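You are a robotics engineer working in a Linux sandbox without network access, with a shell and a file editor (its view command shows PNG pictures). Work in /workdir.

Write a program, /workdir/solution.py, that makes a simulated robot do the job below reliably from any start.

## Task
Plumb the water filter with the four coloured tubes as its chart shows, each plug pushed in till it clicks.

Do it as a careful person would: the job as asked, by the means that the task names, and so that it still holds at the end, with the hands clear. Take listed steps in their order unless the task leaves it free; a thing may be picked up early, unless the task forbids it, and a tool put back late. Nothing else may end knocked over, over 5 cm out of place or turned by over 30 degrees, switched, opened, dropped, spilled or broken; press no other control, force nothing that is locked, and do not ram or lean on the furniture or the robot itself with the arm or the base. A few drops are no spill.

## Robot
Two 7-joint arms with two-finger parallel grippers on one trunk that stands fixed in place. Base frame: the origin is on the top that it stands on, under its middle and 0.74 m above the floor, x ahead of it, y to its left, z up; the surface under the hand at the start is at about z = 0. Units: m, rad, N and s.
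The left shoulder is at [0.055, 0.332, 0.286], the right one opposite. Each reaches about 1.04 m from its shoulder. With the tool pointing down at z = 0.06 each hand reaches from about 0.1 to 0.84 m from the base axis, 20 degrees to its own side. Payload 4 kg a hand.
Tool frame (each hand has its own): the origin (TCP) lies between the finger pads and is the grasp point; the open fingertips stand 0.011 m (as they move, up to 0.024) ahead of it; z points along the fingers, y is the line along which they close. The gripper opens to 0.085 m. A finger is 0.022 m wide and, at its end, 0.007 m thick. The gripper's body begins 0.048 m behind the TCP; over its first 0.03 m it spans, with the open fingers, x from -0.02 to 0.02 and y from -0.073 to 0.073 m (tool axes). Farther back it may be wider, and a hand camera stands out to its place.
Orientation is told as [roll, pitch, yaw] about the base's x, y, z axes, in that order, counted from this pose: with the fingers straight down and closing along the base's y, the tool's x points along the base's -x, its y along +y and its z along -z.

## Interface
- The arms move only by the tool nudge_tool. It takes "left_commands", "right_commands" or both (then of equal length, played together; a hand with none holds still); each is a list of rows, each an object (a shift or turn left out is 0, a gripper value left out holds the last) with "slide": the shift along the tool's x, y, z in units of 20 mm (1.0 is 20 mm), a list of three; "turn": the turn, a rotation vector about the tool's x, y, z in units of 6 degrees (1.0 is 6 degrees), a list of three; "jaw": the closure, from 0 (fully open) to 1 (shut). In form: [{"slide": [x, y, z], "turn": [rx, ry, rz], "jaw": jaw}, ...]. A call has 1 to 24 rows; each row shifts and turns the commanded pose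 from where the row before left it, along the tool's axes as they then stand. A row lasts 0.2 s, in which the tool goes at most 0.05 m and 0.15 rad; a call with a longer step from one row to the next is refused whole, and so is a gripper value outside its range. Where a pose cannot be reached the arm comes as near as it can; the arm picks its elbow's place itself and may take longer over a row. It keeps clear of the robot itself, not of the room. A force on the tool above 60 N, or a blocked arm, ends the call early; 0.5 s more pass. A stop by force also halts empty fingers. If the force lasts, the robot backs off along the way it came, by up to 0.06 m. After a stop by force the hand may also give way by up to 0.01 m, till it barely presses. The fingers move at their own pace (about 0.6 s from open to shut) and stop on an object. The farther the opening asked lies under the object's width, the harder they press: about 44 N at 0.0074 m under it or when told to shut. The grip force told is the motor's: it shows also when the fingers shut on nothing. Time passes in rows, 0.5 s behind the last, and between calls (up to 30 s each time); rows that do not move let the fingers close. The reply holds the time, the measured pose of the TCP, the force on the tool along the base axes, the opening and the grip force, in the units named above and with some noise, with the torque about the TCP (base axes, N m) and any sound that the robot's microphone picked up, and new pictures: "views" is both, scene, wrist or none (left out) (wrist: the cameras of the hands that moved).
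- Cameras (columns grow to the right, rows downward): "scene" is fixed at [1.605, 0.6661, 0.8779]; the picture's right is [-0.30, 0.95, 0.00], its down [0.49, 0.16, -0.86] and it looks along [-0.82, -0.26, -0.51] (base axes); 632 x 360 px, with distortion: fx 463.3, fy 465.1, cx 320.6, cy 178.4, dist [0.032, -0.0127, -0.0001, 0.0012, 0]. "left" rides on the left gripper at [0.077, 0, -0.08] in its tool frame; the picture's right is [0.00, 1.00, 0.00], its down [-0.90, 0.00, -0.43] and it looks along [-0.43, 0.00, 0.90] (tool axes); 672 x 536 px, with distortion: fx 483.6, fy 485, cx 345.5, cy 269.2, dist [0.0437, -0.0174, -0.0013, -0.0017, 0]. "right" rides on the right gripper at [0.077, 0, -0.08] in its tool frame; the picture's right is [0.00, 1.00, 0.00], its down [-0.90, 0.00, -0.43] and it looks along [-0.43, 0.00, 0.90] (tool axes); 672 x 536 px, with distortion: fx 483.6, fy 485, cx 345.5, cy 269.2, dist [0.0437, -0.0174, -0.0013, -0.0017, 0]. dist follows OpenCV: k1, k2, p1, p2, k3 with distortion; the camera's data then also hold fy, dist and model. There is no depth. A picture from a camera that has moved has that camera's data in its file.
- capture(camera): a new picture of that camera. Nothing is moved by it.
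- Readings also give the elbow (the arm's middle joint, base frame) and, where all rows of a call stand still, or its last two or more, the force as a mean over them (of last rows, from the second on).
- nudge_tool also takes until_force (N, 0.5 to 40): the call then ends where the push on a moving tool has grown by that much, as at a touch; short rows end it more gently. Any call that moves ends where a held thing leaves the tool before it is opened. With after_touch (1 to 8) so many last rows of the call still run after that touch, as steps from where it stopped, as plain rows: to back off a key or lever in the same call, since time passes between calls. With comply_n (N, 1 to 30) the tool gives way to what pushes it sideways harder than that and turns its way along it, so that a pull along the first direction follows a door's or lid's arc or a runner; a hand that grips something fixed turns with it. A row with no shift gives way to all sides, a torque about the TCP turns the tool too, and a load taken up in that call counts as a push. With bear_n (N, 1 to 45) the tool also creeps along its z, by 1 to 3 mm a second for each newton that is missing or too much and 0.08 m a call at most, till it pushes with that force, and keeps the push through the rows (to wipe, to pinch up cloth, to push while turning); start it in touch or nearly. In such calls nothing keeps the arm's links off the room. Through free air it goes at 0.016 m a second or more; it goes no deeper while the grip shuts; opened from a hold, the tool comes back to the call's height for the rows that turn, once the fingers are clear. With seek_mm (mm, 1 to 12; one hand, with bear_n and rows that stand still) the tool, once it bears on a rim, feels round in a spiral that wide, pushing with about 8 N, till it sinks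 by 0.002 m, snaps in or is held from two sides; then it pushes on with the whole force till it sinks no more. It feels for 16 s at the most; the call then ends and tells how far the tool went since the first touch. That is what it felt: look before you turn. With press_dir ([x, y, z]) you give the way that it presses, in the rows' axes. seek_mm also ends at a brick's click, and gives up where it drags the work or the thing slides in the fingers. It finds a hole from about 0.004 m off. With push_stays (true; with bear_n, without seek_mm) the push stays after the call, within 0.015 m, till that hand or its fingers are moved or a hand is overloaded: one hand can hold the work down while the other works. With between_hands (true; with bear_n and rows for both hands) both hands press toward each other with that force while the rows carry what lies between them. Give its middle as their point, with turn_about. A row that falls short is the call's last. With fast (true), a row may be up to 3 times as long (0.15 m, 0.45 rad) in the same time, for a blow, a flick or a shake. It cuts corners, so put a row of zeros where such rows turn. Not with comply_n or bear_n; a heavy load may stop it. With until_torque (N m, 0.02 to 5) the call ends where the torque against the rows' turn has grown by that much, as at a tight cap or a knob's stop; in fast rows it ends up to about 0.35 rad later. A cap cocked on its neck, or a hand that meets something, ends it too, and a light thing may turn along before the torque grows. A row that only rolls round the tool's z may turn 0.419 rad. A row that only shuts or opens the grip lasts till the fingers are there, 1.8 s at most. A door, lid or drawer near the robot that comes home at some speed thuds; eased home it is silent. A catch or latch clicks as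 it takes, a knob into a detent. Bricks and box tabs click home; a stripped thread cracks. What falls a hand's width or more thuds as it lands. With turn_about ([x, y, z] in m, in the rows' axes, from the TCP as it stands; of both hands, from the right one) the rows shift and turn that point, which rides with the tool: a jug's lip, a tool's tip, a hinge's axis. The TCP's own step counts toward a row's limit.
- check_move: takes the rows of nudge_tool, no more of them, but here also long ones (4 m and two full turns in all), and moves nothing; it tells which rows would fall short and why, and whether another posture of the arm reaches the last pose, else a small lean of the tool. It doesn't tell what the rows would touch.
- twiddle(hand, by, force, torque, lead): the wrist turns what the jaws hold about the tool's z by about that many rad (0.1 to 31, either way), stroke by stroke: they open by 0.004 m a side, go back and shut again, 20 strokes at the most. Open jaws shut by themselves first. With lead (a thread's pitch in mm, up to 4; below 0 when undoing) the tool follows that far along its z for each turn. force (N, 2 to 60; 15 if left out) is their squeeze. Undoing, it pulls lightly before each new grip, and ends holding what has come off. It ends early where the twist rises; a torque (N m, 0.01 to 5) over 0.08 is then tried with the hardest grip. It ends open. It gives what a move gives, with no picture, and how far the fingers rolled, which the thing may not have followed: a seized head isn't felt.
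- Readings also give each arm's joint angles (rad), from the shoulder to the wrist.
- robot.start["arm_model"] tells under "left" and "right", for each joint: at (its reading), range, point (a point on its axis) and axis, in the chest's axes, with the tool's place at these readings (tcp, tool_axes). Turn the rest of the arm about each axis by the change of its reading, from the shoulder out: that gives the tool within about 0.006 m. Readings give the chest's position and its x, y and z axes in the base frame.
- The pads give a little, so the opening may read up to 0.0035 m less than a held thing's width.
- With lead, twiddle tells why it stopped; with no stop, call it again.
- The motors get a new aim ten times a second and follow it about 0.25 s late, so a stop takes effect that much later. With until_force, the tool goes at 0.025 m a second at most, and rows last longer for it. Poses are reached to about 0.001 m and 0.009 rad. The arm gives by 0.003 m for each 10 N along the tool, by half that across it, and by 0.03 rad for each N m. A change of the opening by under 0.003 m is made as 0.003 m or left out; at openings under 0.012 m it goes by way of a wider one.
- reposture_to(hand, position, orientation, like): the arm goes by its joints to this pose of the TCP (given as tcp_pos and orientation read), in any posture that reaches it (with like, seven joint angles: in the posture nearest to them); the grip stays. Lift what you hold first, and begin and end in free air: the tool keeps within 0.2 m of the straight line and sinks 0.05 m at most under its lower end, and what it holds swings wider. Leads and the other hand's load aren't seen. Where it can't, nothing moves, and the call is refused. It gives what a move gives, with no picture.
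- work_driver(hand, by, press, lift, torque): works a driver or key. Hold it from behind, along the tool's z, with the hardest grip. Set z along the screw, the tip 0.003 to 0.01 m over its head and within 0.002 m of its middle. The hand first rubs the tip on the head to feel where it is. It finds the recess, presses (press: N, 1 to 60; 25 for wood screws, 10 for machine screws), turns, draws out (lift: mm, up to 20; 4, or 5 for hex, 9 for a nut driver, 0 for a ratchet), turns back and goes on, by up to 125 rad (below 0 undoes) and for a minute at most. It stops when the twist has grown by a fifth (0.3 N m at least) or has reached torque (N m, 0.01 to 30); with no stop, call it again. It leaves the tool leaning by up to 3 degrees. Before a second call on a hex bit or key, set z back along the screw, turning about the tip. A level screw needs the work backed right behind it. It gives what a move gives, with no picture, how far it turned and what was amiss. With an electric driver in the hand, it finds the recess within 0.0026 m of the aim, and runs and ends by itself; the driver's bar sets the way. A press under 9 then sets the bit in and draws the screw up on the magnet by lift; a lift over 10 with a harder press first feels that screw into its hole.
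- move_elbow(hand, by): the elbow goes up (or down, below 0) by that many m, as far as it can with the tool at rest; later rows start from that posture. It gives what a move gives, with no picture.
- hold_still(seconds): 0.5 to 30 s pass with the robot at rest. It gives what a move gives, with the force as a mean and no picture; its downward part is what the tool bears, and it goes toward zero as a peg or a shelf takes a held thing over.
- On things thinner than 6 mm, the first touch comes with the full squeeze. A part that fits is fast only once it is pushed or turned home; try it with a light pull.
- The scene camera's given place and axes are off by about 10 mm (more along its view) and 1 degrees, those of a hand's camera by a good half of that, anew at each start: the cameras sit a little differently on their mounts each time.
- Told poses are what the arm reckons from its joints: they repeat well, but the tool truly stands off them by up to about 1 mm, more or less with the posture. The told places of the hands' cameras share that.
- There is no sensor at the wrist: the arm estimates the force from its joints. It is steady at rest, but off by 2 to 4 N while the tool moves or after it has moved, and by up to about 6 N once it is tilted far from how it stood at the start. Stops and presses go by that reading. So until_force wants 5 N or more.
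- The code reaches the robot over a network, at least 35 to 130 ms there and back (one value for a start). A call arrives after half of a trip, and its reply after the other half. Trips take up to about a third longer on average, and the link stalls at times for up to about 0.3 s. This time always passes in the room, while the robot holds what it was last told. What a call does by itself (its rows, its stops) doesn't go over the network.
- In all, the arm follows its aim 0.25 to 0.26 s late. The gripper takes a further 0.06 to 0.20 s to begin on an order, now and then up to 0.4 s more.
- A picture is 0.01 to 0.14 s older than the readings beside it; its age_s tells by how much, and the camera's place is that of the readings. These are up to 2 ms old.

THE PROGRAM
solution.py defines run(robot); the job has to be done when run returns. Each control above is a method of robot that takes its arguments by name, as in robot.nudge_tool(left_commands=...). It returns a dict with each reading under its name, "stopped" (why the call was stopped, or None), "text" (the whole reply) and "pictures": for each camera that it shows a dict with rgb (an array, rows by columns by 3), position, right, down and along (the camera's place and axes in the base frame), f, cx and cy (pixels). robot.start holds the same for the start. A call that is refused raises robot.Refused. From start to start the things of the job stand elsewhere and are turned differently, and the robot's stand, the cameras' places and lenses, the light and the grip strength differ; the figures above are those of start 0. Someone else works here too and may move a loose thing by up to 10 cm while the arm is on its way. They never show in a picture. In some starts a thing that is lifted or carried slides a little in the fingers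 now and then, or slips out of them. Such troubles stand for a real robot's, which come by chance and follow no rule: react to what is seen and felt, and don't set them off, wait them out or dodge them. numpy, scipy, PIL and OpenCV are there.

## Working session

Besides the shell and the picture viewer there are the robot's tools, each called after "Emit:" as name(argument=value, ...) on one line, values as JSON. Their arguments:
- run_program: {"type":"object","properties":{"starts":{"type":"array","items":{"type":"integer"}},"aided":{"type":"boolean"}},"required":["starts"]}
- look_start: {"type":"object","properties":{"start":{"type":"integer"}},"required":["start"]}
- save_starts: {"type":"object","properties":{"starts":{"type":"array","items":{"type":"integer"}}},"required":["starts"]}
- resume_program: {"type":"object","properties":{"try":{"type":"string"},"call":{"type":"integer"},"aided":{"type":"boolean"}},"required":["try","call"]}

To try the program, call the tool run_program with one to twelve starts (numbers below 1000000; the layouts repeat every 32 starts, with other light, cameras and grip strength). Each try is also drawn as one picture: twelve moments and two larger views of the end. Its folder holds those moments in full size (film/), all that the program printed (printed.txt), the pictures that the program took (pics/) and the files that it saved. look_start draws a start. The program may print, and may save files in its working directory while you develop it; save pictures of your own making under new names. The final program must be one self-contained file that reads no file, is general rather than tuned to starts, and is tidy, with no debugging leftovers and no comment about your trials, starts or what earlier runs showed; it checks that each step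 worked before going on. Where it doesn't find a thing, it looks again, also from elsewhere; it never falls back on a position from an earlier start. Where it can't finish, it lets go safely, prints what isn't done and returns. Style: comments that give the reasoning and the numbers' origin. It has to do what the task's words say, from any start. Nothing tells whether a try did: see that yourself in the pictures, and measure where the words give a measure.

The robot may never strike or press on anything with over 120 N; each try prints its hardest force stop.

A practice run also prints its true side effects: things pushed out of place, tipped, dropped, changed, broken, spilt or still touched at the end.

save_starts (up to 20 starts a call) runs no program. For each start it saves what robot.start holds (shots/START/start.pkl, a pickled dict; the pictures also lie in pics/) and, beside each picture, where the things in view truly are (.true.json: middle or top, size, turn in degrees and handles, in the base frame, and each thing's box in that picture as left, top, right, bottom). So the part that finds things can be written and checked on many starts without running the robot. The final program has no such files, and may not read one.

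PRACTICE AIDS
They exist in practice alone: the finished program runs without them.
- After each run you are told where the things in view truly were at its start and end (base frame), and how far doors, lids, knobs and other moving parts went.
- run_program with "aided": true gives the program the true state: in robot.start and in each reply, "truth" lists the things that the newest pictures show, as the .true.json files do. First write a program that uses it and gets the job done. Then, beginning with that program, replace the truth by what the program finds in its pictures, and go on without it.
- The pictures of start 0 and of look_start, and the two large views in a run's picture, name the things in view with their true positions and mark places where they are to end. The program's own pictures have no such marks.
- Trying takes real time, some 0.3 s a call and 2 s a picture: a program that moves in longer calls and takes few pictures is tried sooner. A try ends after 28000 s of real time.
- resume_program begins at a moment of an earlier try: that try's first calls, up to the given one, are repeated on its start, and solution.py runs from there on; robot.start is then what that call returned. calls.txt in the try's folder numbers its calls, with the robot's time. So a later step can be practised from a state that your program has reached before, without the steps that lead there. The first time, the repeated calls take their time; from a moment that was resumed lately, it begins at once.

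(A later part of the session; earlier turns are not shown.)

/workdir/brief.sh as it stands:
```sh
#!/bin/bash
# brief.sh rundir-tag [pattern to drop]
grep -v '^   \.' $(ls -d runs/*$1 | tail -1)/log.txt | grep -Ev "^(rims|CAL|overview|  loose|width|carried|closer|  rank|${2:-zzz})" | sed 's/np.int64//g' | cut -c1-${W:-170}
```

```bash
cd /workdir && cat src/d_plugs.py
```

```text
# ---------------------------------------------------------------- plugs in pictures

# A plug along its axis, from the middle of its eight-sided body: (from, to, radius there, radius there).
BODY = (-0.012, 0.012, 0.00866, 0.00866)
COLLAR = (-0.020, -0.012, 0.005, 0.006)
TUBE_END = (-0.028, -0.020, 0.003, 0.003)
TIP, STEM_RADIUS = 0.029, 0.00315       # the white stem
LYING = 0.008                           # the axis' height on the table: half the body's 16 mm across flats
FACING = turn(np.pi * Z)                # the axes of a plug that points at the face
TABLE = np.mgrid[0.01:0.27:0.005, -0.28:0.34:0.005, 0:1].reshape(3, -1).T


def ramp(values, low, high):
    return np.clip((values - low) / (high - low), 0, 1)


def tint_maps(view):
    """How surely each pixel shows each tube's colour, and how surely white; NaN behind the fingers.
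    Log colour ratios are taken against the table's, which cancels light and cast; each ramp is
    centred half way from the table to its colour."""
    image = log_colour(view.rgb, 0.8)
    image[view.blind > 0] = np.nan
    table = view.sample(image, TABLE)
    image -= np.nanmedian(table if np.isfinite(table).sum() > 100 else image.reshape(-1, 3), axis=0)
    redder, less_blue = image[..., 0] - image[..., 1], image[..., 1] - image[..., 2]
    colours = np.dstack([ramp(redder, 0.2, 0.5),
                         ramp(less_blue - 1.5 * redder + 0.3 * image.mean(axis=2), 0.25, 0.55) * ramp(redder, -0.42, -0.25),
                         ramp(-redder, 0.25, 0.5) * ramp(less_blue - redder, 0.15, 0.45),
                         ramp(-less_blue, 0.45, 0.7)])
    return colours, ramp(-redder - less_blue, 0.2, 0.35) * (1 - colours.max(axis=2))


def own_and_others(view, colour):
    """Where a tube's colour shows, and where other tubes do, which may hide it."""
    colours = view.tints[0]
    return np.ascontiguousarray(colours[..., colour]), np.delete(colours, colour, axis=2).max(axis=2)


def mean_seen(samples):
    """The mean over the views (the first axis) that see each place."""
    return np.nansum(samples, axis=0) / np.maximum(np.isfinite(samples).sum(axis=0), 1)


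class Plug:
    """A plug: the number of its colour, the middle of its body, and axes with x toward its tip."""

    def __init__(self, colour, middle, axes, match=0.0):
        self.colour, self.middle, self.axes, self.match = colour, middle, axes, match

    def at(self, local):
        return self.middle + np.asarray(local) @ self.axes.T

    @property
    def yaw(self):
        """The hand's yaw that goes with the plug; nought when it points at the face."""
        return np.arctan2(-self.axes[1, 0], -self.axes[0, 0])


def axes_along(way):
    """Axes with x along a way and y level."""
    across = unit(np.cross(Z, way))
    return np.c_[unit(way), across, np.cross(unit(way), across)]


def spots(along, across):
    return np.array([(a, side * b, 0) for a in along for b in across for side in (1, -1)]) / 1000


def match_plugs(views, colour, places):
    """The level plugs of a colour that show at some places, best match first. A plug is a wide patch
    of colour with its tube behind it and its stem ahead; what another tube hides counts half."""
    headings = np.array([turn(a * Z) for a in np.radians(np.arange(0, 360, 7.5))])
    own, others = zip(*[own_and_others(view, colour) for view in views])
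    shown = [a + 0.5 * b for a, b in zip(own, others)]
    stem = [view.tints[1] + 0.5 * b for view, b in zip(views, others)]

    def share(images, pattern):
        points = places[:, None, None] + pattern @ headings.transpose(0, 2, 1)
        return mean_seen([view.sample(image, points) for view, image in zip(views, images)]).mean(axis=-1)

    beside = np.vstack([spots((18, 23), (0, 5)), spots((-20, -26), (8,)), spots((-8, 8), (12,))])
    match = (0.4 * share(shown, spots((-10, -5, 0, 5, 10), (2, 6.5))) + 0.25 * share(shown, spots((-16, -22, -28), (1,)))
             + 0.35 * share(stem, spots((19, 22, 25), (1,))) - 0.5 * share(own, beside))
    # One view alone tells no height; then the table is the likeliest.
    match -= 0.5 * np.abs(places[:, 2:] - LYING)
    found = []
    while match.size and match.max() > 0.55:
        place, heading = np.unravel_index(match.argmax(), match.shape)
        found.append(Plug(colour, places[place], headings[heading], match.max()))
        match[np.linalg.norm((places - places[place]) * (1, 1, 0.5), axis=1) < 0.015] = 0
    return found


def outside(view, plug, part, pixels):
    """By how many pixels these lie outside the outline of a part of a plug."""
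    angles = (np.arange(8) + 0.5) * np.pi / 4 if part is BODY else np.arange(16) * np.pi / 8
    corners = np.vstack([np.c_[np.full(len(angles), end), radius * np.cos(angles), radius * np.sin(angles)]
                         for end, radius in zip(part[:2], part[2:])])
    sides = ConvexHull(view.project(plug.at(corners)), qhull_options="QJ").equations
    return (pixels @ sides[:, :2].T + sides[:, 2]).max(axis=1)


def outline_band(view, plug, soft):
    """The pixels round a plug's outline, on a grid of 0.6 mm: how much of its colour each shows, how
    far it counts, and the blur in pixels. soft is that blur in mm."""
    scale = view.focal[0] / np.linalg.norm(plug.middle - view.position) / 1000
    blur = soft * scale + 1
    pixels = view.project(plug.middle) + scale * np.mgrid[-30:30:0.6, -30:30:0.6].reshape(2, -1).T
    edge = np.minimum(outside(view, plug, BODY, pixels), outside(view, plug, COLLAR, pixels))
    # Where the tube leaves the plug its course is unknown, so only a short piece of it counts.
    onward = outside(view, plug, (-0.05, -0.03, 0.005, 0.004), pixels)
    pixels = pixels[(np.abs(edge) < 2 * blur + scale) & ((onward > 0) | (edge < 0))]
    own, others = own_and_others(view, plug.colour)
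    seen = read_pixels(cv2.GaussianBlur(np.nan_to_num(own), (0, 0), blur / 2.5), pixels)
    return pixels, np.nan_to_num(seen), np.nan_to_num(1 - read_pixels(others, pixels)), blur


def fit_plug(views, guess, shift, spin):
    """Lays the plug's outline over its colour in some views. shift (m) and spin (rad) are how far it may
    be from the guess along and about the guess's axes. A seventh number widens the outline by some
    pixels, as colours bleed. The match is the share of the outline that fits in the worst view."""
    def placed(numbers):
        return Plug(guess.colour, guess.at(numbers[:3] * shift), guess.axes @ turn(numbers[3:6] * spin))

    def misfits(numbers):
        plug = placed(numbers)
        for view, (pixels, seen, weight, blur) in zip(views, bands):
            edge = np.min([outside(view, plug, part, pixels) for part in (BODY, COLLAR, TUBE_END)], axis=0)
            yield weight * (ramp(0.5 * numbers[6] - edge, -blur, blur) - seen)

    def errors(numbers):
        # Neighbouring pixels err together: the 0.6 makes a whole outline count as four edges good to 0.3 mm.
        misfit = np.concatenate(list(misfits(numbers)))
        return np.r_[0.6 * misfit / (1 + (misfit / 0.4) ** 2) ** 0.25, numbers]

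    numbers = np.zeros(7)
    for soft in (1.5, 0.4):
        bands = [outline_band(view, placed(numbers), soft) for view in views]
        numbers = least_squares(errors, numbers, ftol=1e-3, max_nfev=20).x
    plug = placed(numbers)
    plug.match = min((np.mean(np.abs(misfit[band[2] > 0.5]) < 0.4) for misfit, band in zip(misfits(numbers), bands)
                      if np.sum(band[2] > 0.5) > 300), default=0.0)
    return plug


def plug_edges():
    """Short pieces (both ends) of a plug's edges that show from behind and above, between the fingers."""
    def corner(along, radius, degrees):
        return np.array([along, radius * np.cos(np.radians(degrees)), radius * np.sin(np.radians(degrees))])

    back, front, radius = BODY[:3]
    edges = [(corner(front, radius, a), corner(front, radius, a + 45)) for a in (22.5, 67.5, 112.5)]
    edges += [(corner(back, radius, a), corner(back, radius, a + 45)) for a in (22.5, 67.5, 112.5, 202.5, 292.5)]
    edges += [(corner(back, radius, a), corner(front, radius, a)) for a in (67.5, 112.5)]
    edges += [(corner(TIP, STEM_RADIUS, a), corner(TIP, STEM_RADIUS, a + 30)) for a in (45, 75, 105)]
    return np.array([(a + share * (b - a), a + (share + 0.01) * (b - a))
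                     for a, b in edges for share in np.arange(0.15, 0.9, 0.14)])


def fit_edges(view, guess, shift, spin):
    """Like fit_plug, for a plug in the hand: the fingers hide its outline there, but its facets show.
    A shrinking random search lays their edges on steps of colour; the match is the mean step."""
    image = log_colour(view.rgb, 0.9)
    pieces = plug_edges()
    along = np.diff(view.project(guess.at(pieces)), axis=1)[:, 0]
    across = 1.3 * along[:, ::-1] * (1, -1) / np.linalg.norm(along, axis=1, keepdims=True)
    random, best = np.random.default_rng(0), np.zeros(6)
    for spread, count in ((1.0, 4000), (0.4, 1200), (0.15, 600), (0.06, 300)):
        trials = np.vstack([best, best + spread * random.normal(size=(count, 6))])
        turned = pieces[:, 0] @ Rotation.from_rotvec(trials[:, 3:] * spin).as_matrix().transpose(0, 2, 1)
        pixels = view.project(guess.at(turned + trials[:, None, :3] * shift))
        steps = np.linalg.norm(read_pixels(image, pixels + across) - read_pixels(image, pixels - across), axis=2)
        scores = np.sqrt(np.nan_to_num(steps)).mean(axis=1) - 0.004 * (trials ** 2).sum(axis=1)
        best = trials[scores.argmax()]
    return Plug(guess.colour, guess.at(best[:3] * shift), guess.axes @ turn(best[3:] * spin), scores.max())


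# ---------------------------------------------------------------- the tubes in space

CELL = np.array([0.0015, 0.0015, 0.003])
HOME = 0.0105                           # how far before the face the middle of a plug is once it has clicked


def plug_at_socket(colour, socket, out=0.0):
    return Plug(colour, SOCKETS[socket] + (HOME + out) * X, FACING)


class Scene:
    """The tubes before the face as a cloud of coloured points: of a grid over the table, those points
    stay that show a tube in every view that sees them, and mostly the same one."""

    def __init__(self, views):
        self.views = []
        self.points = np.mgrid[0.002:0.34:CELL[0], -0.40:0.38:CELL[1], 0.002:0.066:CELL[2]].reshape(3, -1).T
        self.add(*views)

    def add(self, *views):
        for view in views:
            self.views.append(view)
            self.points = self.points[~(view.sample(view.tints[0].max(axis=2), self.points) < 0.5)]
        shares = mean_seen([view.sample(view.tints[0], self.points) for view in self.views])
        kept = shares.max(axis=1) > 0.55
        self.points, self.colours = self.points[kept], shares[kept].argmax(axis=1)

    def cloud(self, colour):
        return cKDTree(self.points[self.colours == colour])

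    def colour_in(self, socket):
        """The colour of the plug that is in a socket, however deep, or None."""
        body = SOCKETS[socket] + spots((14, 17, 20), (2, 5))
        shares = mean_seen([view.sample(view.tints[0], body) for view in self.views]).mean(axis=0)
        return int(shares.argmax()) if shares.max() > 0.65 else None

    def loose_plugs(self, colour):
        """The plugs of a colour that are in no socket, best match first. A plug's body fills a
        ball of 8 mm, which a tube does by half at most."""
        cloud = self.cloud(colour)
        filled = cloud.query_ball_point(cloud.data, 0.008, return_length=True) * CELL.prod() / (4.19 * 0.008 ** 3)
        places = cloud.data[filled > 0.6]
        for socket in range(len(SOCKETS)):
            if self.colour_in(socket) == colour:
                places = places[np.linalg.norm((places - SOCKETS[socket]) * (0.6, 1, 0.7), axis=1) > 0.025]
        return match_plugs(self.views, colour, places[::len(places) // 1500 + 1])

    def views_of(self, plug):
        """The two views nearest to a plug among those that show it."""
        shown = [view for view in self.views if np.isfinite(view.sample(view.tints[1], plug.at(spots((-20, 12), (8,))))).all()]
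        return sorted(shown, key=lambda view: np.linalg.norm(view.position - plug.middle))[:2]

    def trace(self, plug):
        """Places on a plug's tube, 6 mm apart and told like plugs, as far as it can be followed. Where
        another tube hides it, it is taken to go straight on."""
        cloud = self.cloud(plug.colour)
        path, way, hidden = [plug.at(COLLAR[0] * X)], -plug.axes[:, 0], 0
        while hidden < 5 and len(path) < 70:
            ahead = path[-1] + 0.006 * way
            near = cloud.data[cloud.query_ball_point(ahead, 0.007)]
            hidden = hidden + 1 if len(near) < 8 else 0
            if not hidden:
                off = near.mean(axis=0) - ahead
                ahead += off - (off @ way) * way
            way = unit(way + unit(ahead - path[-1]) * (1, 1, 0.5))
            path.append(ahead)
        path = path[:len(path) - hidden]
        return [Plug(plug.colour, here, axes_along(before - after)) for before, here, after in zip(path, path[2:], path[4:])]
```

```bash
cd /workdir && cat src/e_arm.py rounds.py rl.py; ./build.sh z_try.py; python -c "import solution"
```

```text
# ---------------------------------------------------------------- the arm

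class Trouble(Exception):
    """A step that could not be done."""


# What the arm keeps off, as boxes (low corner, high corner) in the filter's frame.
OBSTACLES = np.array([
    [(-0.10, -0.25, 0.0), (0.0, 0.25, 0.08)],           # the block with the sockets
    [(-0.105, -0.22, 0.0), (-0.088, 0.22, 0.505)],      # the chart's board
    [(-0.09, -0.23, 0.0), (-0.010, 0.16, 0.225)],       # canisters and supply nipple
    [(-0.09, 0.20, 0.0), (0.008, 0.23, 0.24)],          # the spout, which juts out over the face
    [(-2.0, -2.0, -1.0), (2.0, 2.0, 0.0)],              # the table
    [(-2.0, -2.0, 0.0), (-0.45, 2.0, 2.0)],             # the wall behind
    [(-2.0, -2.0, 0.81), (-0.22, 2.0, 2.0)],            # the shelf on it
])
# The hand as balls (x, y, z, radius) in the tool's axes: wrist, its sensor pod, palm, knuckles, camera.
HAND_BALLS = np.array([(0, 0, -0.31, 0.065), (0, 0, -0.26, 0.055), (0, 0, -0.21, 0.052), (0, 0, -0.17, 0.05),
                       (0.06, 0.025, -0.17, 0.035), (0.06, -0.025, -0.17, 0.035), (0, 0, -0.135, 0.042),
                       (0, 0, -0.105, 0.04), (0, 0.05, -0.07, 0.022), (0, -0.05, -0.07, 0.022),
                       (0.083, 0, -0.09, 0.032)])
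TOOL_DOWN = np.diag([-1.0, 1.0, -1.0])    # the tool's axes at the orientation (0, 0, 0)
FULL_OPENING = 0.085
FINGERTIP = 0.024                         # how far the nearly shut fingers reach past the TCP
COMFORT = 0.02                            # room beyond which a posture is good enough


def hand_axes(tilt=0.0, roll=0.0, yaw=0.0):
    """Tool axes in the filter's frame, from degrees. At nought the fingers point down and close along
    the face, with the camera away from it. tilt leans the wrist away from the face, roll leans it to
    the left, and yaw turns all that about the vertical."""
    return turn(np.radians(yaw) * Z) @ turn(np.radians(roll) * X) @ turn(np.radians(tilt) * Y) @ np.diag([1.0, -1, -1])


def cover_fingers(view, pose, width):
    """Marks the fingers in a hand's view: wedges 22 mm wide, which draw back by 13 mm as they open."""
    tip = FINGERTIP - 0.013 * (width / FULL_OPENING) ** 2 + 0.001
    for side in (1, -1):
        wedge = [(x, side * (width / 2 + y), z) for x in (-0.012, 0.012)
                 for y, z in ((-0.0007, tip), (0.011, tip), (-0.0007, -0.04), (0.04, -0.04))]
        view.cover(pose[0] + wedge @ pose[1].T)


class Arm:
    """One arm. Poses are (position, axes) in its frame, which is the filter's once that is known."""

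    def __init__(self, robot, side):
        self.robot, self.side = robot, side
        self.reading = robot.start
        self.model = robot.start["arm_model"][side]
        self.limits = np.array(self.model["range"])
        self.limits[3, 0] = 0.3           # a nearly straight elbow cannot follow the rows
        self.mount = np.zeros(6)
        self.doubt = 0.0                  # by how much the filter may stand elsewhere
        self.wrist_middle = 0.0           # the last joint stays within half a turn of this, so as to wind up no tube
        self.heard = []
        self.holding = False
        self.set_frame(Frame())

    def set_frame(self, frame):
        self.frame = frame
        chest, chest_axes = np.array(self.robot.start["chest position"]), np.array(self.robot.start["chest axes"])
        self.joint_points = frame.from_base(np.array(self.model["point"]) @ chest_axes + chest)
        self.joint_axes = np.array([unit(a) for a in self.model["axis"]]) @ chest_axes @ frame.axes
        self.rest_position = frame.from_base(np.array(self.model["tcp"]) @ chest_axes + chest)
        self.rest_axes = turn(turn_vector((np.array(self.model["tool_axes"]) @ chest_axes @ frame.axes).T))
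        self.aim = self.pose              # the commanded pose, from which the next rows count

    # ---- readings

    @property
    def pose(self):
        axes = Rotation.from_euler("xyz", self.reading[self.side + "_orientation"]).as_matrix() @ TOOL_DOWN
        return self.frame.from_base(self.reading[self.side + "_tcp_pos"]), self.frame.axes.T @ axes

    @property
    def joints(self):
        return np.array(self.reading[self.side + "_joint angles"])

    @property
    def force(self):
        told = self.reading.get(self.side + "_mean force", self.reading[self.side + "_contact_force"])
        return np.array(told) @ self.frame.axes

    @property
    def width(self):
        return self.reading[self.side + "_width"]

    def note(self, reply):
        self.reading = reply
        self.heard += [line for line in reply["text"].splitlines() if line.startswith("heard")]
        return reply["stopped"]

    def look(self):
        view = View(self.robot.capture(camera=self.side)["pictures"][self.side], self.frame, self.mount)
        cover_fingers(view, self.pose, self.width)
        return view

    # ---- the model

    def chain(self, joints):
        """The tool's pose and each joint's point and axis at these joint angles."""
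        rotation, shift = np.eye(3), np.zeros(3)
        points, axes = np.empty((7, 3)), np.empty((7, 3))
        for i, (point, axis) in enumerate(zip(self.joint_points, self.joint_axes)):
            points[i], axes[i] = rotation @ point + shift, rotation @ axis
            rotation = rotation @ turn(axis * (joints[i] - self.model["at"][i]))
            shift = points[i] - rotation @ point
        return (rotation @ self.rest_position + shift, rotation @ self.rest_axes), points, axes

    def room(self, joints):
        """The least room to an obstacle or (4 rad counting as 1 m) to a joint's limit. The links are
        46 mm in radius and the joints' housings stand out farther; the rest is a margin."""
        (position, axes), points, _ = self.chain(joints)
        along = np.linspace(0, 1, 9)[:, None]
        shoulder, elbow, wrist = points[[1, 3, 5]]
        centres = np.vstack([shoulder + along * (elbow - shoulder), elbow + along * (wrist - elbow),
                             position + HAND_BALLS[:, :3] @ axes.T])
        radii = np.r_[np.full(8, 0.066), 0.08, np.full(9, 0.062), HAND_BALLS[:, 3]]
        outside = np.maximum(np.maximum(OBSTACLES[:, 0] - centres[:, None], centres[:, None] - OBSTACLES[:, 1]), 0)
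        gap = (np.linalg.norm(outside, axis=2).min(axis=1) - radii).min() - self.doubt
        return min(gap, (np.minimum(joints - self.limits[:, 0], self.limits[:, 1] - joints).min() - 0.03) / 4)

    @property
    def floor(self):
        """The least room that a move must leave: none, or a little less than the arm has if that is under none."""
        return min(0.0, self.room(self.joints) - 0.002)

    def solve(self, joints, pose, rounds=2):
        """Steps to a pose with the least joint motion, as the robot's rows take them. Also gives
        what is left of the way and the direction in which the joints can move with the tool at rest."""
        for _ in range(rounds):
            (position, axes), points, hinges = self.chain(joints)
            error = np.r_[pose[0] - position, cv2.Rodrigues(pose[1] @ axes.T)[0].ravel()]
            left, sizes, right = np.linalg.svd(np.r_[np.cross(hinges, position - points).T, hinges.T])
            step = right[:6].T @ (sizes / (sizes ** 2 + 1e-4) * (left.T @ error))
            joints = joints + step * min(1.0, 0.4 / (np.abs(step).max() + 1e-9))
        return joints, np.linalg.norm(error[:3]) + 0.2 * np.linalg.norm(error[3:]), right[6]

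    def rehearse(self, joints, poses):
        """The least room on straight ways through the poses."""
        least = np.inf
        for pose in poses:
            for part in between(self.chain(joints)[0], pose, 0.025, 0.1):
                joints, miss, _ = self.solve(joints, part)
                least = min(least, self.room(joints), 0.05 - 10 * miss)
        return least

    def swings(self, joints):
        """The postures that the elbow can swing to with the tool at rest, each with how far that is."""
        pose, floor = self.chain(joints)[0], min(0.0, self.room(joints))
        found = [(0.0, joints)]
        for sign in (1, -1):
            posture, heading = joints, sign * self.solve(joints, pose, 1)[2]
            for far in np.arange(1, 21) * 0.15:
                posture, _, free = self.solve(posture + 0.15 * heading, pose)
                heading = free * np.sign(free @ heading)
                if self.room(posture) < floor:
                    break
                found.append((far, posture))
        return found

    def posture_for(self, pose):
        """The roomiest posture at a pose and its room; below nought, the pose is out of the question.
        The search starts from the elbow up or out, over the line from the shoulder to the wrist."""
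        wrist = pose[0] + pose[1] @ HAND_BALLS[0, :3]
        reach = wrist - self.joint_points[1]
        if not 0.245 < np.linalg.norm(reach) < 0.725:      # the links are 0.421 and 0.314 long
            return None, -1.0
        up = self.joint_axes[0, 2]
        heading = np.arctan2(*(self.frame.axes @ reach)[1::-1])
        best = None, -1.0
        for out in (0.0, 0.7, -0.7, 1.3, -1.3):
            seed = np.array([up * (heading - 0.6 * out), 0.6 + 0.3 * out ** 2, up * -1.2 * out, 1.5, 0, 1.0, self.wrist_middle])
            seed[6] += turn_vector(pose[1] @ self.chain(seed)[0][1].T) @ self.chain(seed)[2][6]
            joints, miss, _ = self.solve(seed, pose, 14)
            room = self.room(joints) if miss < 0.002 else -1.0
            if room > best[1]:
                best = joints, room
            if room > COMFORT:
                return best
        if best[0] is not None:
            best = max(((posture, self.room(posture)) for _, posture in self.swings(best[0])), key=lambda b: b[1])
        return best

    def room_at(self, *poses):
        return min(self.posture_for(pose)[1] for pose in poses)

    # ---- moving

    def play(self, rows, **options):
        """Plays rows. Gives why they were stopped, or None."""
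        for first in range(0, len(rows), 24):
            stopped = self.note(self.robot.nudge_tool(**{self.side + "_commands": rows[first:first + 24]}, **options))
            if stopped:
                self.aim = self.pose
                return stopped
        return None

    def rows_to(self, pose, step=0.03):
        """The rows that take the commanded pose straight to a pose, at step metres a row."""
        rows = []
        for part in between(self.aim, pose, step, min(0.12, 8 * step)):
            position, axes = self.aim
            rows.append({"slide": (axes.T @ (part[0] - position) / 0.02).tolist(),
                         "turn": (turn_vector(axes.T @ part[1]) / np.radians(6)).tolist()})
            self.aim = part
        return rows

    def slide(self, pose, step=0.03, rest=0, **options):
        return self.play(self.rows_to(pose, step) + [{}] * rest, **options)

    def reposture(self, joints, pose=None):
        """Goes to these joint angles, with the tool exactly at a pose if one is given."""
        pose = pose or self.chain(joints)[0]
        orientation = Rotation.from_matrix(self.frame.axes @ pose[1] @ TOOL_DOWN).as_euler("xyz")
        try:
            stopped = self.note(self.robot.reposture_to(hand=self.side, position=self.frame.to_base(pose[0]).tolist(),
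                                                        orientation=orientation.tolist(), like=joints.tolist()))
        except self.robot.Refused as refusal:
            raise Trouble(str(refusal))
        self.aim = self.pose if stopped else pose
        if stopped:
            raise Trouble(stopped)

    def blend(self, goal, through=()):
        """Postures that blend the joints over to a goal while the TCP keeps to straight lines through
        some places. They lie close together, which leaves the robot no other way."""
        start = self.joints
        places = np.array([self.chain(start)[0][0], *through, self.chain(goal)[0][0]])
        lengths = np.cumsum(np.r_[0, np.linalg.norm(np.diff(places, axis=0), axis=1) + 1e-6])
        count = int(max(np.abs(goal - start).max() / 0.6, lengths[-1] / 0.08)) + 1
        return [self.bend_to(start + (goal - start) * way / lengths[-1], np.array([np.interp(way, lengths, p) for p in places.T]))
                for way in np.union1d(np.linspace(0, lengths[-1], count + 1), lengths)[1:]]

    def change_posture(self, pose):
        """Goes to a pose by the joints, into the posture that suits it best; tells whether there was room."""
        goal, room = self.posture_for(pose)
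        postures = self.blend(goal) if room > 0 else []
        if not postures or min(self.room(joints) for joints in postures) < self.floor - 0.008:
            return False
        for joints in postures[:-1]:
            self.reposture(joints)
        self.reposture(goal, pose)
        return True

    def bend_to(self, joints, place):
        """The nearest posture with the TCP at a place and the hand as upright as it was, or as
        nearly so as the limits of the joints allow."""
        axes = self.chain(joints)[0][1]
        for _ in range(12):
            joints = np.clip(self.solve(joints, (place, axes))[0], *(self.limits + (0.06, -0.06)).T)
            axes = self.chain(joints)[0][1]
        return joints

    def prepare(self, poses):
        """Swings the elbow as little as gives room on the way through the poses; tells that room."""
        room = self.rehearse(self.joints, poses)
        if room >= COMFORT:
            return room
        tried = [(self.rehearse(posture, poses), far, posture) for far, posture in self.swings(self.joints)]
        room, far, posture = max(tried, key=lambda t: min(t[0], 1.5 * COMFORT) - 0.005 * t[1])
        if far > 0 and room > 0:
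            start, pose = self.joints, self.aim
            # The joints move in proportion, so short swings keep the tool in its place.
            for share in np.linspace(0, 1, int(far / 0.5) + 2)[1:]:
                self.reposture(self.solve(start + share * (posture - start), self.chain(start)[0], 4)[0], pose)
        return room

    def move(self, pose, then=(), step=0.03, **options):
        """A straight move through free air, in a posture that also suits the poses that follow."""
        if self.prepare([pose, *then]) < self.floor and (not then or self.prepare([pose]) < self.floor):
            if not self.change_posture(pose):
                raise Trouble("no clear way for the arm")
        for _ in range(3):
            stopped = self.slide(pose, step, **options)
            if stopped and (self.holding or "left the tool" not in stopped):
                raise Trouble(stopped)
            # The arm scatters round its aim by half a millimetre; what is more is an error of the aim.
            off = np.linalg.norm(self.pose[0] - pose[0]) + 0.1 * np.linalg.norm(turn_vector(self.pose[1] @ pose[1].T))
            self.aim = between(self.aim, self.pose, count=2)[0] if off < 0.003 else self.pose
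            if off < 0.003:
                return
        raise Trouble("the arm does not reach its pose")

    def open_to(self, width):
        self.play([{"jaw": float(1 - width / FULL_OPENING)}])


def between(start, end, step=1.0, angle=1.0, count=None):
    """Evenly spaced poses after start, up to and with end."""
    shift, spin = end[0] - start[0], turn_vector(end[1] @ start[1].T)
    count = count or int(max(np.linalg.norm(shift) / step, np.linalg.norm(spin) / angle)) + 1
    return [(start[0] + shift * k / count, turn(spin * k / count) @ start[1]) for k in range(1, count + 1)]


# python rounds.py tag t1 t2 ... : cloud and photos of the rounds that begin at these times
from t_scene import *
def rounds(d):
    out=[]; ls=[]
    for l in open(d+'/log.txt'):
        if 'LOOK' in l:
            ls.append(int(l.split()[1]))
            if out: out[-1][2].append(ls[-1])
        if l.startswith('==='):
            if out: del out[-1][2][-len(SURVEY):]
            out.append((float(l.split()[2]),ls[-len(SURVEY):],[]))
    return out
def photo(v,h,flip=True):
    im=(255*(v.rgb/255.)**0.8).astype(np.uint8)[::-1,::-1]
    return cv2.resize(im,(h*672//536,h),interpolation=cv2.INTER_AREA)
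if __name__=='__main__':
    d=rundir(sys.argv[1]); R=rounds(d); rows=[]
    for t in sys.argv[2:]:
        _,ns,after=min(R,key=lambda r:abs(r[0]-float(t))); vs=[getview(d,n) for n in ns]
        sc=Scene(vs); pl=[p for c in range(4) for p in sc.loose_plugs(c)]
        im=show(sc,pl,[sc.trace(p) for p in pl if p.match>0.8],1250)[:370,110:930]
        ps=[photo(vs[2],370)]+[photo(getview(d,n),370) for n in after[:1]]; ps+=[ps[0]*0]*(2-len(ps))
        rows.append(np.hstack([im]+ps)); print(t,ns,after,len(sc.points))
    Image.fromarray(np.vstack(rows)).save('v/a.png')
# loads the looks of a run
from fake import *
from PIL import Image
import re
def rundir(tag):
    return sorted(glob.glob('/workdir/runs/*%s'%tag))[-1]
def looks(d):
    pk=sorted(glob.glob(d+'/look*.pkl')); ps=[p for p in sorted(glob.glob(d+'/pics/*.png'),key=lambda s:int(s.split('/')[-1].split('_')[0])) if '/000_' not in p and 'scene' not in p]
    out={}
    for a,b in zip(sorted(pk,key=lambda s:int(s.split('look')[-1][:-4])),ps[-len(pk):]): out[int(a.split('look')[-1][:-4])]=(a,b)
    return out
def getview(d,n):
    a,b=looks(d)[n]; p,fr,m,pose,w=pickle.load(open(a,'rb')); p['rgb']=np.array(Image.open(b).convert('RGB'))
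    v=View(p,Frame(*fr),m); v.pose=pose; v.width=w; v.name=b; v.mount=m; v.frame=Frame(*fr); cover_fingers(v,pose,w); return v
def P(t): return "<%s %.1f %.1f %.1f yaw %.1f pitch %.1f m%.2f>" % (COLOURS[t.colour][0], *(1000 * t.middle), np.degrees(t.yaw), np.degrees(np.arcsin(t.axes[2, 0])), t.match)
def draw(v,plugs,centre=None,half=110,z=3,gamma=0.7):
    c=v.project(plugs[0].middle if centre is None else centre).round().astype(int)
    im=np.pad(v.rgb,((400,400),(400,400),(0,0)))[c[1]+400-half:c[1]+400+half,c[0]+400-half:c[0]+400+half]
    im=cv2.resize((255*(im/255.)**gamma).astype(np.uint8),None,fx=z,fy=z,interpolation=cv2.INTER_CUBIC)
    for pl,col in zip(plugs,[(255,0,255),(0,255,255),(255,255,255)]*9):
        for part in (BODY,COLLAR,(0.012,0.029,0.00315,0.00315)):
            ang=(np.arange(8)+.5)*np.pi/4 if part is BODY else np.arange(16)*np.pi/8
            for e,r in zip(part[:2],part[2:]):
                q=(v.project(pl.at(np.c_[np.full(len(ang),e),r*np.cos(ang),r*np.sin(ang)]))-c+half+.5)*z
                cv2.polylines(im,[(q*16).astype(np.int32)],True,col,1,cv2.LINE_AA,4)
    return im
def sheet(d,ns,cols=4,scale=0.6,out='v/a.png'):
    from mont import mont
    L=looks(d); 
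    from PIL import ImageDraw
    ims=[]
    for n in ns:
        im=Image.open(L[n][1]).convert('RGB'); im=im.resize((int(im.width*scale),int(im.height*scale)),Image.LANCZOS); ImageDraw.Draw(im).text((4,4),str(n),fill=(255,0,255),font_size=20); ims.append(im)
    w,h=ims[0].size; W=Image.new('RGB',(w*cols,h*((len(ims)+cols-1)//cols)))
    for i,im in enumerate(ims): W.paste(im,((i%cols)*w,(i//cols)*h))
    W.save(out)
if __name__=='__main__':
    d=rundir(sys.argv[1]); a,b=int(sys.argv[2]),int(sys.argv[3]); ns=[n for n in looks(d) if a<=n<=b]
    sheet(d,ns,int(sys.argv[4]) if len(sys.argv)>4 else 4,float(sys.argv[5]) if len(sys.argv)>5 else 0.55); print(d,ns)
```

Emit:
run_program(starts=[10,17,25,28,6,16])

```text
start 10: the program ran to its end; ended at 617 s after 429 calls; force stops 0; side effects: none; picture: runs/019_start10/film.png
truly, at the start (base frame, m): red tube middle [0.362, -0.597, 0.004]; red tube plug middle [0.41, -0.487, 0.008], turned -43.0 degrees; red tube plug middle [0.469, -0.542, 0.008], turned -43.0 degrees; yellow tube middle [0.202, -0.475, 0.004]; yellow tube plug middle [0.286, -0.39, 0.008], turned -65.0 degrees; yellow tube plug middle [0.321, -0.463, 0.008], turned -65.0 degrees; green tube middle [0.562, -0.684, 0.004]; green tube plug middle [0.587, -0.567, 0.008], turned -31.0 degrees; green tube plug middle [0.655, -0.609, 0.008], turned -31.0 degrees; blue tube middle [0.414, -0.542, 0.008]; blue tube plug middle [0.461, -0.434, 0.008], turned -46.0 degrees; blue tube plug middle [0.517, -0.491, 0.008], turned -45.0 degrees
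truly, at the end (base frame, m): red tube middle [0.378, -0.444, 0.022]; red tube plug middle [0.385, -0.304, 0.04], turned -44.0 degrees; red tube plug middle [0.518, -0.437, 0.04], turned -46.0 degrees; yellow tube middle [0.419, -0.488, 0.026]; yellow tube plug middle [0.434, -0.353, 0.04], turned -45.0 degrees; yellow tube plug middle [0.555, -0.474, 0.04], turned -45.0 degrees; green tube middle [0.462, -0.529, 0.024]; green tube plug middle [0.471, -0.389, 0.04], turned -45.0 degrees; green tube plug middle [0.603, -0.522, 0.04], turned -45.0 degrees; blue tube middle [0.591, -0.664, 0.028]; blue tube plug middle [0.64, -0.559, 0.04], turned -45.0 degrees; blue tube plug middle [0.689, -0.608, 0.04], turned -45.0 degrees; chrome dome cover middle [0.776, -0.79, 0.016], turned -45.0 degrees; new cartridge middle [0.725, -0.868, 0.039], turned -45.0 degrees; worn cartridge middle [0.853, -0.755, 0.039], turned -45.0 degrees; brass ring nut middle [0.733, -0.967, 0.008], turned -45.0 degrees
home 8

start 17: the program ran to its end; ended at 699 s after 496 calls; force stops 0; side effects: none; picture: runs/019_start17/film.png
truly, at the start (base frame, m): red tube middle [0.705, 0.375, 0.007]; red tube plug middle [0.704, 0.492, 0.008], turned -16.0 degrees; red tube plug middle [0.726, 0.477, 0.008], turned 11.0 degrees; yellow tube middle [0.58, 0.154, 0.004]; yellow tube plug middle [0.478, 0.215, 0.008], turned 40.0 degrees; yellow tube plug middle [0.539, 0.266, 0.008], turned 40.0 degrees; green tube middle [0.782, 0.452, 0.004]; green tube plug middle [0.715, 0.552, 0.008], turned 17.0 degrees; green tube plug middle [0.792, 0.57, 0.008], turned 13.0 degrees; blue tube middle [0.665, 0.378, 0.004]; blue tube plug middle [0.552, 0.413, 0.008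], turned 52.0 degrees; blue tube plug middle [0.598, 0.48, 0.008], turned 52.0 degrees
truly, at the end (base frame, m): red tube middle [0.515, 0.307, 0.027]; red tube plug middle [0.374, 0.314, 0.04], turned 45.0 degrees; red tube plug middle [0.508, 0.448, 0.04], turned 45.0 degrees; yellow tube middle [0.559, 0.349, 0.023]; yellow tube plug middle [0.423, 0.363, 0.04], turned 45.0 degrees; yellow tube plug middle [0.545, 0.485, 0.04], turned 45.0 degrees; green tube middle [0.603, 0.396, 0.021]; green tube plug middle [0.46, 0.4, 0.04], turned 46.0 degrees; green tube plug middle [0.593, 0.533, 0.04], turned 45.0 degrees; blue tube middle [0.728, 0.512, 0.022]; blue tube plug middle [0.63, 0.57, 0.04], turned 45.0 degrees; blue tube plug middle [0.678, 0.618, 0.04], turned 45.0 degrees
home 8

start 25: the program ran to its end; ended at 48 s after 32 calls; force stops 0; side effects: none; picture: runs/019_start25/film.png
truly, at the start (base frame, m): red tube middle [0.436, -0.609, 0.006]; red tube plug middle [0.503, -0.529, 0.01], turned 153.0 degrees; red tube plug middle [0.535, -0.561, 0.008], turned 104.0 degrees; yellow tube middle [0.272, -0.442, 0.004]; yellow tube plug middle [0.318, -0.333, 0.008], turned -42.0 degrees; yellow tube plug middle [0.377, -0.385, 0.008], turned -43.0 degrees; green tube middle [0.544, -0.689, 0.004]; green tube plug middle [0.641, -0.618, 0.008], turned -73.0 degrees; green tube plug middle [0.664, -0.695, 0.008], turned -73.0 degrees; blue tube middle [0.366, -0.497, 0.004]; blue tube plug middle [0.446, -0.404, 0.008], turned -58.0 degrees; blue tube plug middle [0.48, -0.476, 0.008], turned -59.0 degrees
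truly, at the end (base frame, m): red tube middle [0.436, -0.609, 0.006]; red tube plug middle [0.503, -0.529, 0.01], turned 153.0 degrees; red tube plug middle [0.535, -0.561, 0.008], turned 104.0 degrees; yellow tube middle [0.272, -0.442, 0.004]; yellow tube plug middle [0.318, -0.333, 0.008], turned -42.0 degrees; yellow tube plug middle [0.377, -0.385, 0.008], turned -43.0 degrees; green tube middle [0.544, -0.689, 0.004]; green tube plug middle [0.641, -0.618, 0.008], turned -73.0 degrees; green tube plug middle [0.664, -0.695, 0.008], turned -73.0 degrees; blue tube middle [0.366, -0.497, 0.004]; blue tube plug middle [0.446, -0.404, 0.008], turned -58.0 degrees; blue tube plug middle [0.48, -0.476, 0.008], turned -59.0 degrees
CRASH Trouble('it found no way there; nothing moved')

start 28: the program ran to its end; ended at 699 s after 576 calls; force stops 0; side effects: none; picture: runs/019_start28/film.png
truly, at the start (base frame, m): red tube middle [0.755, 0.437, 0.004]; red tube plug middle [0.635, 0.423, 0.008], turned 78.0 degrees; red tube plug middle [0.653, 0.492, 0.008], turned 83.0 degrees; yellow tube middle [0.549, 0.253, 0.004]; yellow tube plug middle [0.429, 0.239, 0.008], turned 78.0 degrees; yellow tube plug middle [0.449, 0.315, 0.008], turned 79.0 degrees; green tube middle [0.847, 0.559, 0.007]; green tube plug middle [0.745, 0.609, 0.008], turned -104.0 degrees; green tube plug middle [0.771, 0.628, 0.01], turned -146.0 degrees; blue tube middle [0.667, 0.274, 0.006]; blue tube plug middle [0.564, 0.321, 0.008], turned 44.0 degrees; blue tube plug middle [0.6, 0.376, 0.008], turned 50.0 degrees
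truly, at the end (base frame, m): red tube middle [0.515, 0.308, 0.023]; red tube plug middle [0.375, 0.314, 0.04], turned 46.0 degrees; red tube plug middle [0.508, 0.448, 0.04], turned 45.0 degrees; yellow tube middle [0.559, 0.348, 0.025]; yellow tube plug middle [0.423, 0.363, 0.04], turned 45.0 degrees; yellow tube plug middle [0.545, 0.485, 0.04], turned 44.0 degrees; green tube middle [0.847, 0.559, 0.007]; green tube plug middle [0.745, 0.609, 0.008], turned -104.0 degrees; green tube plug middle [0.771, 0.628, 0.01], turned -146.0 degrees; blue tube middle [0.733, 0.516, 0.023]; blue tube plug middle [0.63, 0.569, 0.04], turned 44.0 degrees; blue tube plug middle [0.678, 0.618, 0.04], turned 44.0 degrees
home 6

start 6: the program ran to its end; ended at 488 s after 334 calls; force stops 0; side effects: none; picture: runs/019_start6/film.png
truly, at the start (base frame, m): red tube middle [0.659, 0.378, 0.007]; red tube plug middle [0.57, 0.459, 0.008], turned 24.0 degrees; red tube plug middle [0.644, 0.491, 0.008], turned 24.0 degrees; yellow tube middle [0.493, 0.21, 0.004]; yellow tube plug middle [0.384, 0.259, 0.008], turned 46.0 degrees; yellow tube plug middle [0.439, 0.317, 0.008], turned 46.0 degrees; green tube middle [0.791, 0.328, 0.004]; green tube plug middle [0.693, 0.398, 0.008], turned 35.0 degrees; green tube plug middle [0.759, 0.444, 0.008], turned 35.0 degrees; blue tube middle [0.583, 0.296, 0.004]; blue tube plug middle [0.483, 0.361, 0.008], turned 38.0 degrees; blue tube plug middle [0.546, 0.409, 0.008], turned 38.0 degrees
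truly, at the end (base frame, m): red tube middle [0.518, 0.312, 0.023]; red tube plug middle [0.375, 0.314, 0.04], turned 46.0 degrees; yellow tube middle [0.557, 0.345, 0.029]; yellow tube plug middle [0.423, 0.363, 0.04], turned 45.0 degrees; yellow tube plug middle [0.545, 0.484, 0.04], turned 44.0 degrees; green tube middle [0.6, 0.391, 0.026]; green tube plug middle [0.593, 0.533, 0.04], turned 45.0 degrees; blue tube middle [0.733, 0.516, 0.023]; blue tube plug middle [0.63, 0.569, 0.04], turned 44.0 degrees; blue tube plug middle [0.678, 0.618, 0.04], turned 45.0 degrees; chrome dome cover middle [0.861, 0.705, 0.016], turned 45.0 degrees; new cartridge middle [0.939, 0.655, 0.039], turned 45.0 degrees; worn cartridge middle [0.826, 0.782, 0.039], turned 45.0 degrees; brass ring nut middle [1.037, 0.663, 0.008], turned 45.0 degrees
home 8

start 16: the program ran to its end; ended at 34 s after 27 calls; force stops 0; side effects: none; picture: runs/019_start16/film.png
truly, at the start (base frame, m): red tube middle [0.467, -0.626, 0.004]; red tube plug middle [0.497, -0.511, 0.008], turned -34.0 degrees; red tube plug middle [0.563, -0.555, 0.008], turned -34.0 degrees; yellow tube middle [0.315, -0.432, 0.004]; yellow tube plug middle [0.323, -0.313, 0.008], turned -23.0 degrees; yellow tube plug middle [0.396, -0.345, 0.008], turned -23.0 degrees; green tube middle [0.402, -0.748, 0.003]; green tube plug middle [0.439, -0.634, 0.008], turned -38.0 degrees; green tube plug middle [0.504, -0.684, 0.008], turned -38.0 degrees; blue tube middle [0.343, -0.571, 0.004]; blue tube plug middle [0.381, -0.458, 0.008], turned -38.0 degrees; blue tube plug middle [0.444, -0.507, 0.008], turned -38.0 degrees
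truly, at the end (base frame, m): red tube middle [0.467, -0.626, 0.004]; red tube plug middle [0.497, -0.511, 0.008], turned -34.0 degrees; red tube plug middle [0.563, -0.555, 0.008], turned -34.0 degrees; yellow tube middle [0.315, -0.432, 0.004]; yellow tube plug middle [0.323, -0.313, 0.008], turned -23.0 degrees; yellow tube plug middle [0.396, -0.345, 0.008], turned -23.0 degrees; green tube middle [0.402, -0.748, 0.003]; green tube plug middle [0.439, -0.634, 0.008], turned -38.0 degrees; green tube plug middle [0.504, -0.684, 0.008], turned -38.0 degrees; blue tube middle [0.343, -0.571, 0.004]; blue tube plug middle [0.381, -0.458, 0.008], turned -38.0 degrees; blue tube plug middle [0.444, -0.507, 0.008], turned -38.0 degrees
CRASH Trouble('it found no way there; nothing moved')
```

```bash
cd /workdir; tail -32 runs/019_start25/log.txt | cut -c1-230; echo; tail -25 runs/019_start16/log.txt | cut -c1-230; tail -3 runs/019_start16/calls.txt | cut -c1-500; tail -3 runs/019_start25/calls.txt | cut -c1-500
```

```text
                        ~~~~~~~~~~~~~~~~~~~~~~~^^^^^^^^^^^^^^^^^^^^^^^^^^^^^^^^^^^^^^^^^^^^^^^^^^^^^^^^^^^^^^^
                                                orientation=orientation.tolist(), like=joints.tolist()))
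                                                ^^^^^^^^^^^^^^^^^^^^^^^^^^^^^^^^^^^^^^^^^^^^^^^^^^^^^^^
           ~~~~~~~~~~~~^^
Refused: it found no way there; nothing moved

During handling of the above exception, another exception occurred:

Traceback (most recent call last):
  File "solution.py", line 1469, in run
    plumb(arm, chart, home)
    ~~~~~^^^^^^^^^^^^^^^^^^
  File "solution.py", line 1389, in plumb
    scene = survey(arm)
  File "solution.py", line 1258, in survey
    arm.move(pose)
    ~~~~~~~~^^^^^^
  File "solution.py", line 781, in move
    if self.prepare([pose, *then]) < self.floor and (not then or self.prepare([pose]) < self.floor):
       ~~~~~~~~~~~~^^^^^^^^^^^^^^^
  File "solution.py", line 776, in prepare
    self.reposture(self.solve(start + share * (posture - start), self.chain(start)[0], 4)[0], pose)
    ~~~~~~~~~~~~~~^^^^^^^^^^^^^^^^^^^^^^^^^^^^^^^^^^^^^^^^^^^^^^^^^^^^^^^^^^^^^^^^^^^^^^^^^^^^^^^^^
  File "solution.py", line 1456, in reposturing
    return reposture(arm, *a)
  File "solution.py", line 730, in reposture
    raise Trouble(str(refusal))
<run_path>.Trouble: it found no way there; nothing moved

Refused: it found no way there; nothing moved

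During handling of the above exception, another exception occurred:

Traceback (most recent call last):
  File "solution.py", line 1469, in run
    plumb(arm, chart, home)
    ~~~~~^^^^^^^^^^^^^^^^^^
  File "solution.py", line 1389, in plumb
    scene = survey(arm)
  File "solution.py", line 1258, in survey
    arm.move(pose)
    ~~~~~~~~^^^^^^
  File "solution.py", line 781, in move
    if self.prepare([pose, *then]) < self.floor and (not then or self.prepare([pose]) < self.floor):
       ~~~~~~~~~~~~^^^^^^^^^^^^^^^
  File "solution.py", line 776, in prepare
    self.reposture(self.solve(start + share * (posture - start), self.chain(start)[0], 4)[0], pose)
    ~~~~~~~~~~~~~~^^^^^^^^^^^^^^^^^^^^^^^^^^^^^^^^^^^^^^^^^^^^^^^^^^^^^^^^^^^^^^^^^^^^^^^^^^^^^^^^^
  File "solution.py", line 1456, in reposturing
    return reposture(arm, *a)
  File "solution.py", line 730, in reposture
    raise Trouble(str(refusal))
<run_path>.Trouble: it found no way there; nothing moved
24 32.3 s nudge_tool
25 32.4 s capture
26 33.9 s reposture_to
29 46.0 s capture
30 47.5 s nudge_tool
31 47.6 s capture
```

```bash
cd /workdir && ./brief.sh 019_start28 'before|touch|down short|push' | head -90
```

```text
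=== t 47.4 filled set() home 
next <r 119.2 48.8 9.4 yaw 33.0 pitch -1.7 m1.00> 0
grip (20, 7, False) sink 1.0 gap 4.0
=== t 104.3 filled {0} home 
next <r 115.8 -8.0 8.3 yaw -54.7 pitch -5.5 m1.00> 3
grip (20, 0, False) sink 6.1 gap 3.4
=== t 151.4 filled {0, 3} home 
next <y 63.0 -159.5 7.5 yaw 33.0 pitch -0.1 m1.00> 4
grip (20, 0, False) sink 3.4 gap 3.2
=== t 202.7 filled {0, 3, 4} home 
next <y 95.0 -117.3 10.3 yaw 39.6 pitch -12.1 m1.00> 1
grip (20, 0, False) sink 6.0 gap 4.2
=== t 244.2 filled {0, 1, 3, 4} home 
next <b 139.0 -59.4 7.8 yaw 28.6 pitch 0.7 m0.97> 7
FREE gap -6.7
handle <b 192.5 -29.5 5.5 yaw 32.5 pitch 1.8 m0.00> 0.006 (0, 0, False) sink 4.1 gap 4.4
free place [20.0, 20.0, 0.0] -60 cost 0.070 True to [159.25, 22.12, 8.01]
=== t 278.1 filled {0, 1, 3, 4} home 
next <b 160.6 15.8 7.2 yaw -20.8 pitch -3.4 m1.00> 7
grip (20, 0, False) sink 3.4 gap 4.3
=== t 335.7 filled {0, 1, 3, 4, 7} home 
next <b 52.0 114.6 8.4 yaw 16.4 pitch -1.4 m1.00> 6
grip (20, 7, False) sink 1.0 gap 3.9
=== t 384.4 filled {0, 1, 3, 4, 6, 7} home 
next <g 66.3 257.2 9.5 yaw 34.6 pitch -3.8 m0.88> 2
FREE gap -1000.0
TROUBLE no room for the fingers on the tube
=== t 395.3 filled {0, 1, 3, 4, 6, 7} home 
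next <g 66.1 257.7 8.6 yaw 34.8 pitch -3.6 m0.88> 2
FREE gap -1000.0
TROUBLE no room for the fingers on the tube
=== t 406.4 filled {0, 1, 3, 4, 6, 7} home 
next <g 67.4 255.9 11.8 yaw 35.9 pitch -2.3 m0.88> 2
FREE gap -1000.0
TROUBLE no room for the fingers on the tube
=== t 417.2 filled {0, 1, 3, 4, 6, 7} home 
next <g 67.1 256.6 10.8 yaw 36.2 pitch -2.1 m0.87> 2
FREE gap -1000.0
TROUBLE no room for the fingers on the tube
=== t 428.1 filled {0, 1, 3, 4, 6, 7} home 
next <g 66.5 257.1 9.6 yaw 34.5 pitch -3.6 m0.90> 2
FREE gap -1000.0
TROUBLE no room for the fingers on the tube
=== t 439.0 filled {0, 1, 3, 4, 6, 7} home 
next <g 66.1 257.6 9.0 yaw 34.6 pitch -3.1 m0.88> 2
FREE gap -1000.0
TROUBLE no room for the fingers on the tube
=== t 449.9 filled {0, 1, 3, 4, 6, 7} home 
next <g 67.0 256.6 10.3 yaw 35.9 pitch -2.3 m0.87> 2
FREE gap -1000.0
TROUBLE no room for the fingers on the tube
=== t 460.7 filled {0, 1, 3, 4, 6, 7} home 
next <g 66.5 257.4 9.6 yaw 33.9 pitch -4.4 m0.89> 2
FREE gap -1000.0
TROUBLE no room for the fingers on the tube
=== t 472.0 filled {0, 1, 3, 4, 6, 7} home 
next <g 67.2 256.4 11.0 yaw 34.9 pitch -3.7 m0.87> 2
FREE gap -1000.0
TROUBLE no room for the fingers on the tube
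=== t 482.7 filled {0, 1, 3, 4, 6, 7} home 
next <g 66.5 256.8 9.9 yaw 34.0 pitch -3.7 m0.90> 2
FREE gap -1000.0
TROUBLE no room for the fingers on the tube
=== t 493.5 filled {0, 1, 3, 4, 6, 7} home 
next <g 66.7 256.5 11.0 yaw 35.8 pitch -1.9 m0.88> 2
FREE gap -1000.0
TROUBLE no room for the fingers on the tube
=== t 504.4 filled {0, 1, 3, 4, 6, 7} home 
next <g 67.3 256.4 11.3 yaw 36.0 pitch -2.8 m0.88> 2
FREE gap -1000.0
TROUBLE no room for the fingers on the tube
=== t 515.2 filled {0, 1, 3, 4, 6, 7} home 
next <g 67.1 256.2 10.9 yaw 35.4 pitch -3.2 m0.88> 2
FREE gap -1000.0
TROUBLE no room for the fingers on the tube
=== t 526.0 filled {0, 1, 3, 4, 6, 7} home 
next <g 65.6 258.6 7.3 yaw 33.6 pitch -5.0 m0.89> 2
FREE gap -1000.0
TROUBLE no room for the fingers on the tube
=== t 536.7 filled {0, 1, 3, 4, 6, 7} home 
next <g 67.5 256.1 11.8 yaw 35.4 pitch -3.2 m0.89> 2
FREE gap -1000.0
TROUBLE no room for the fingers on the tube
=== t 549.5 filled {0, 1, 3, 4, 6, 7} home 
next <g 66.5 257.1 9.8 yaw 33.7 pitch -4.5 m0.88> 2
FREE gap -1000.0
TROUBLE no room for the fingers on the tube
=== t 561.3 filled {0, 1, 3, 4, 6, 7} home 
next <g 66.4 257.2 9.4 yaw 33.9 pitch -4.6 m0.88> 2
FREE gap -1000.0
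```

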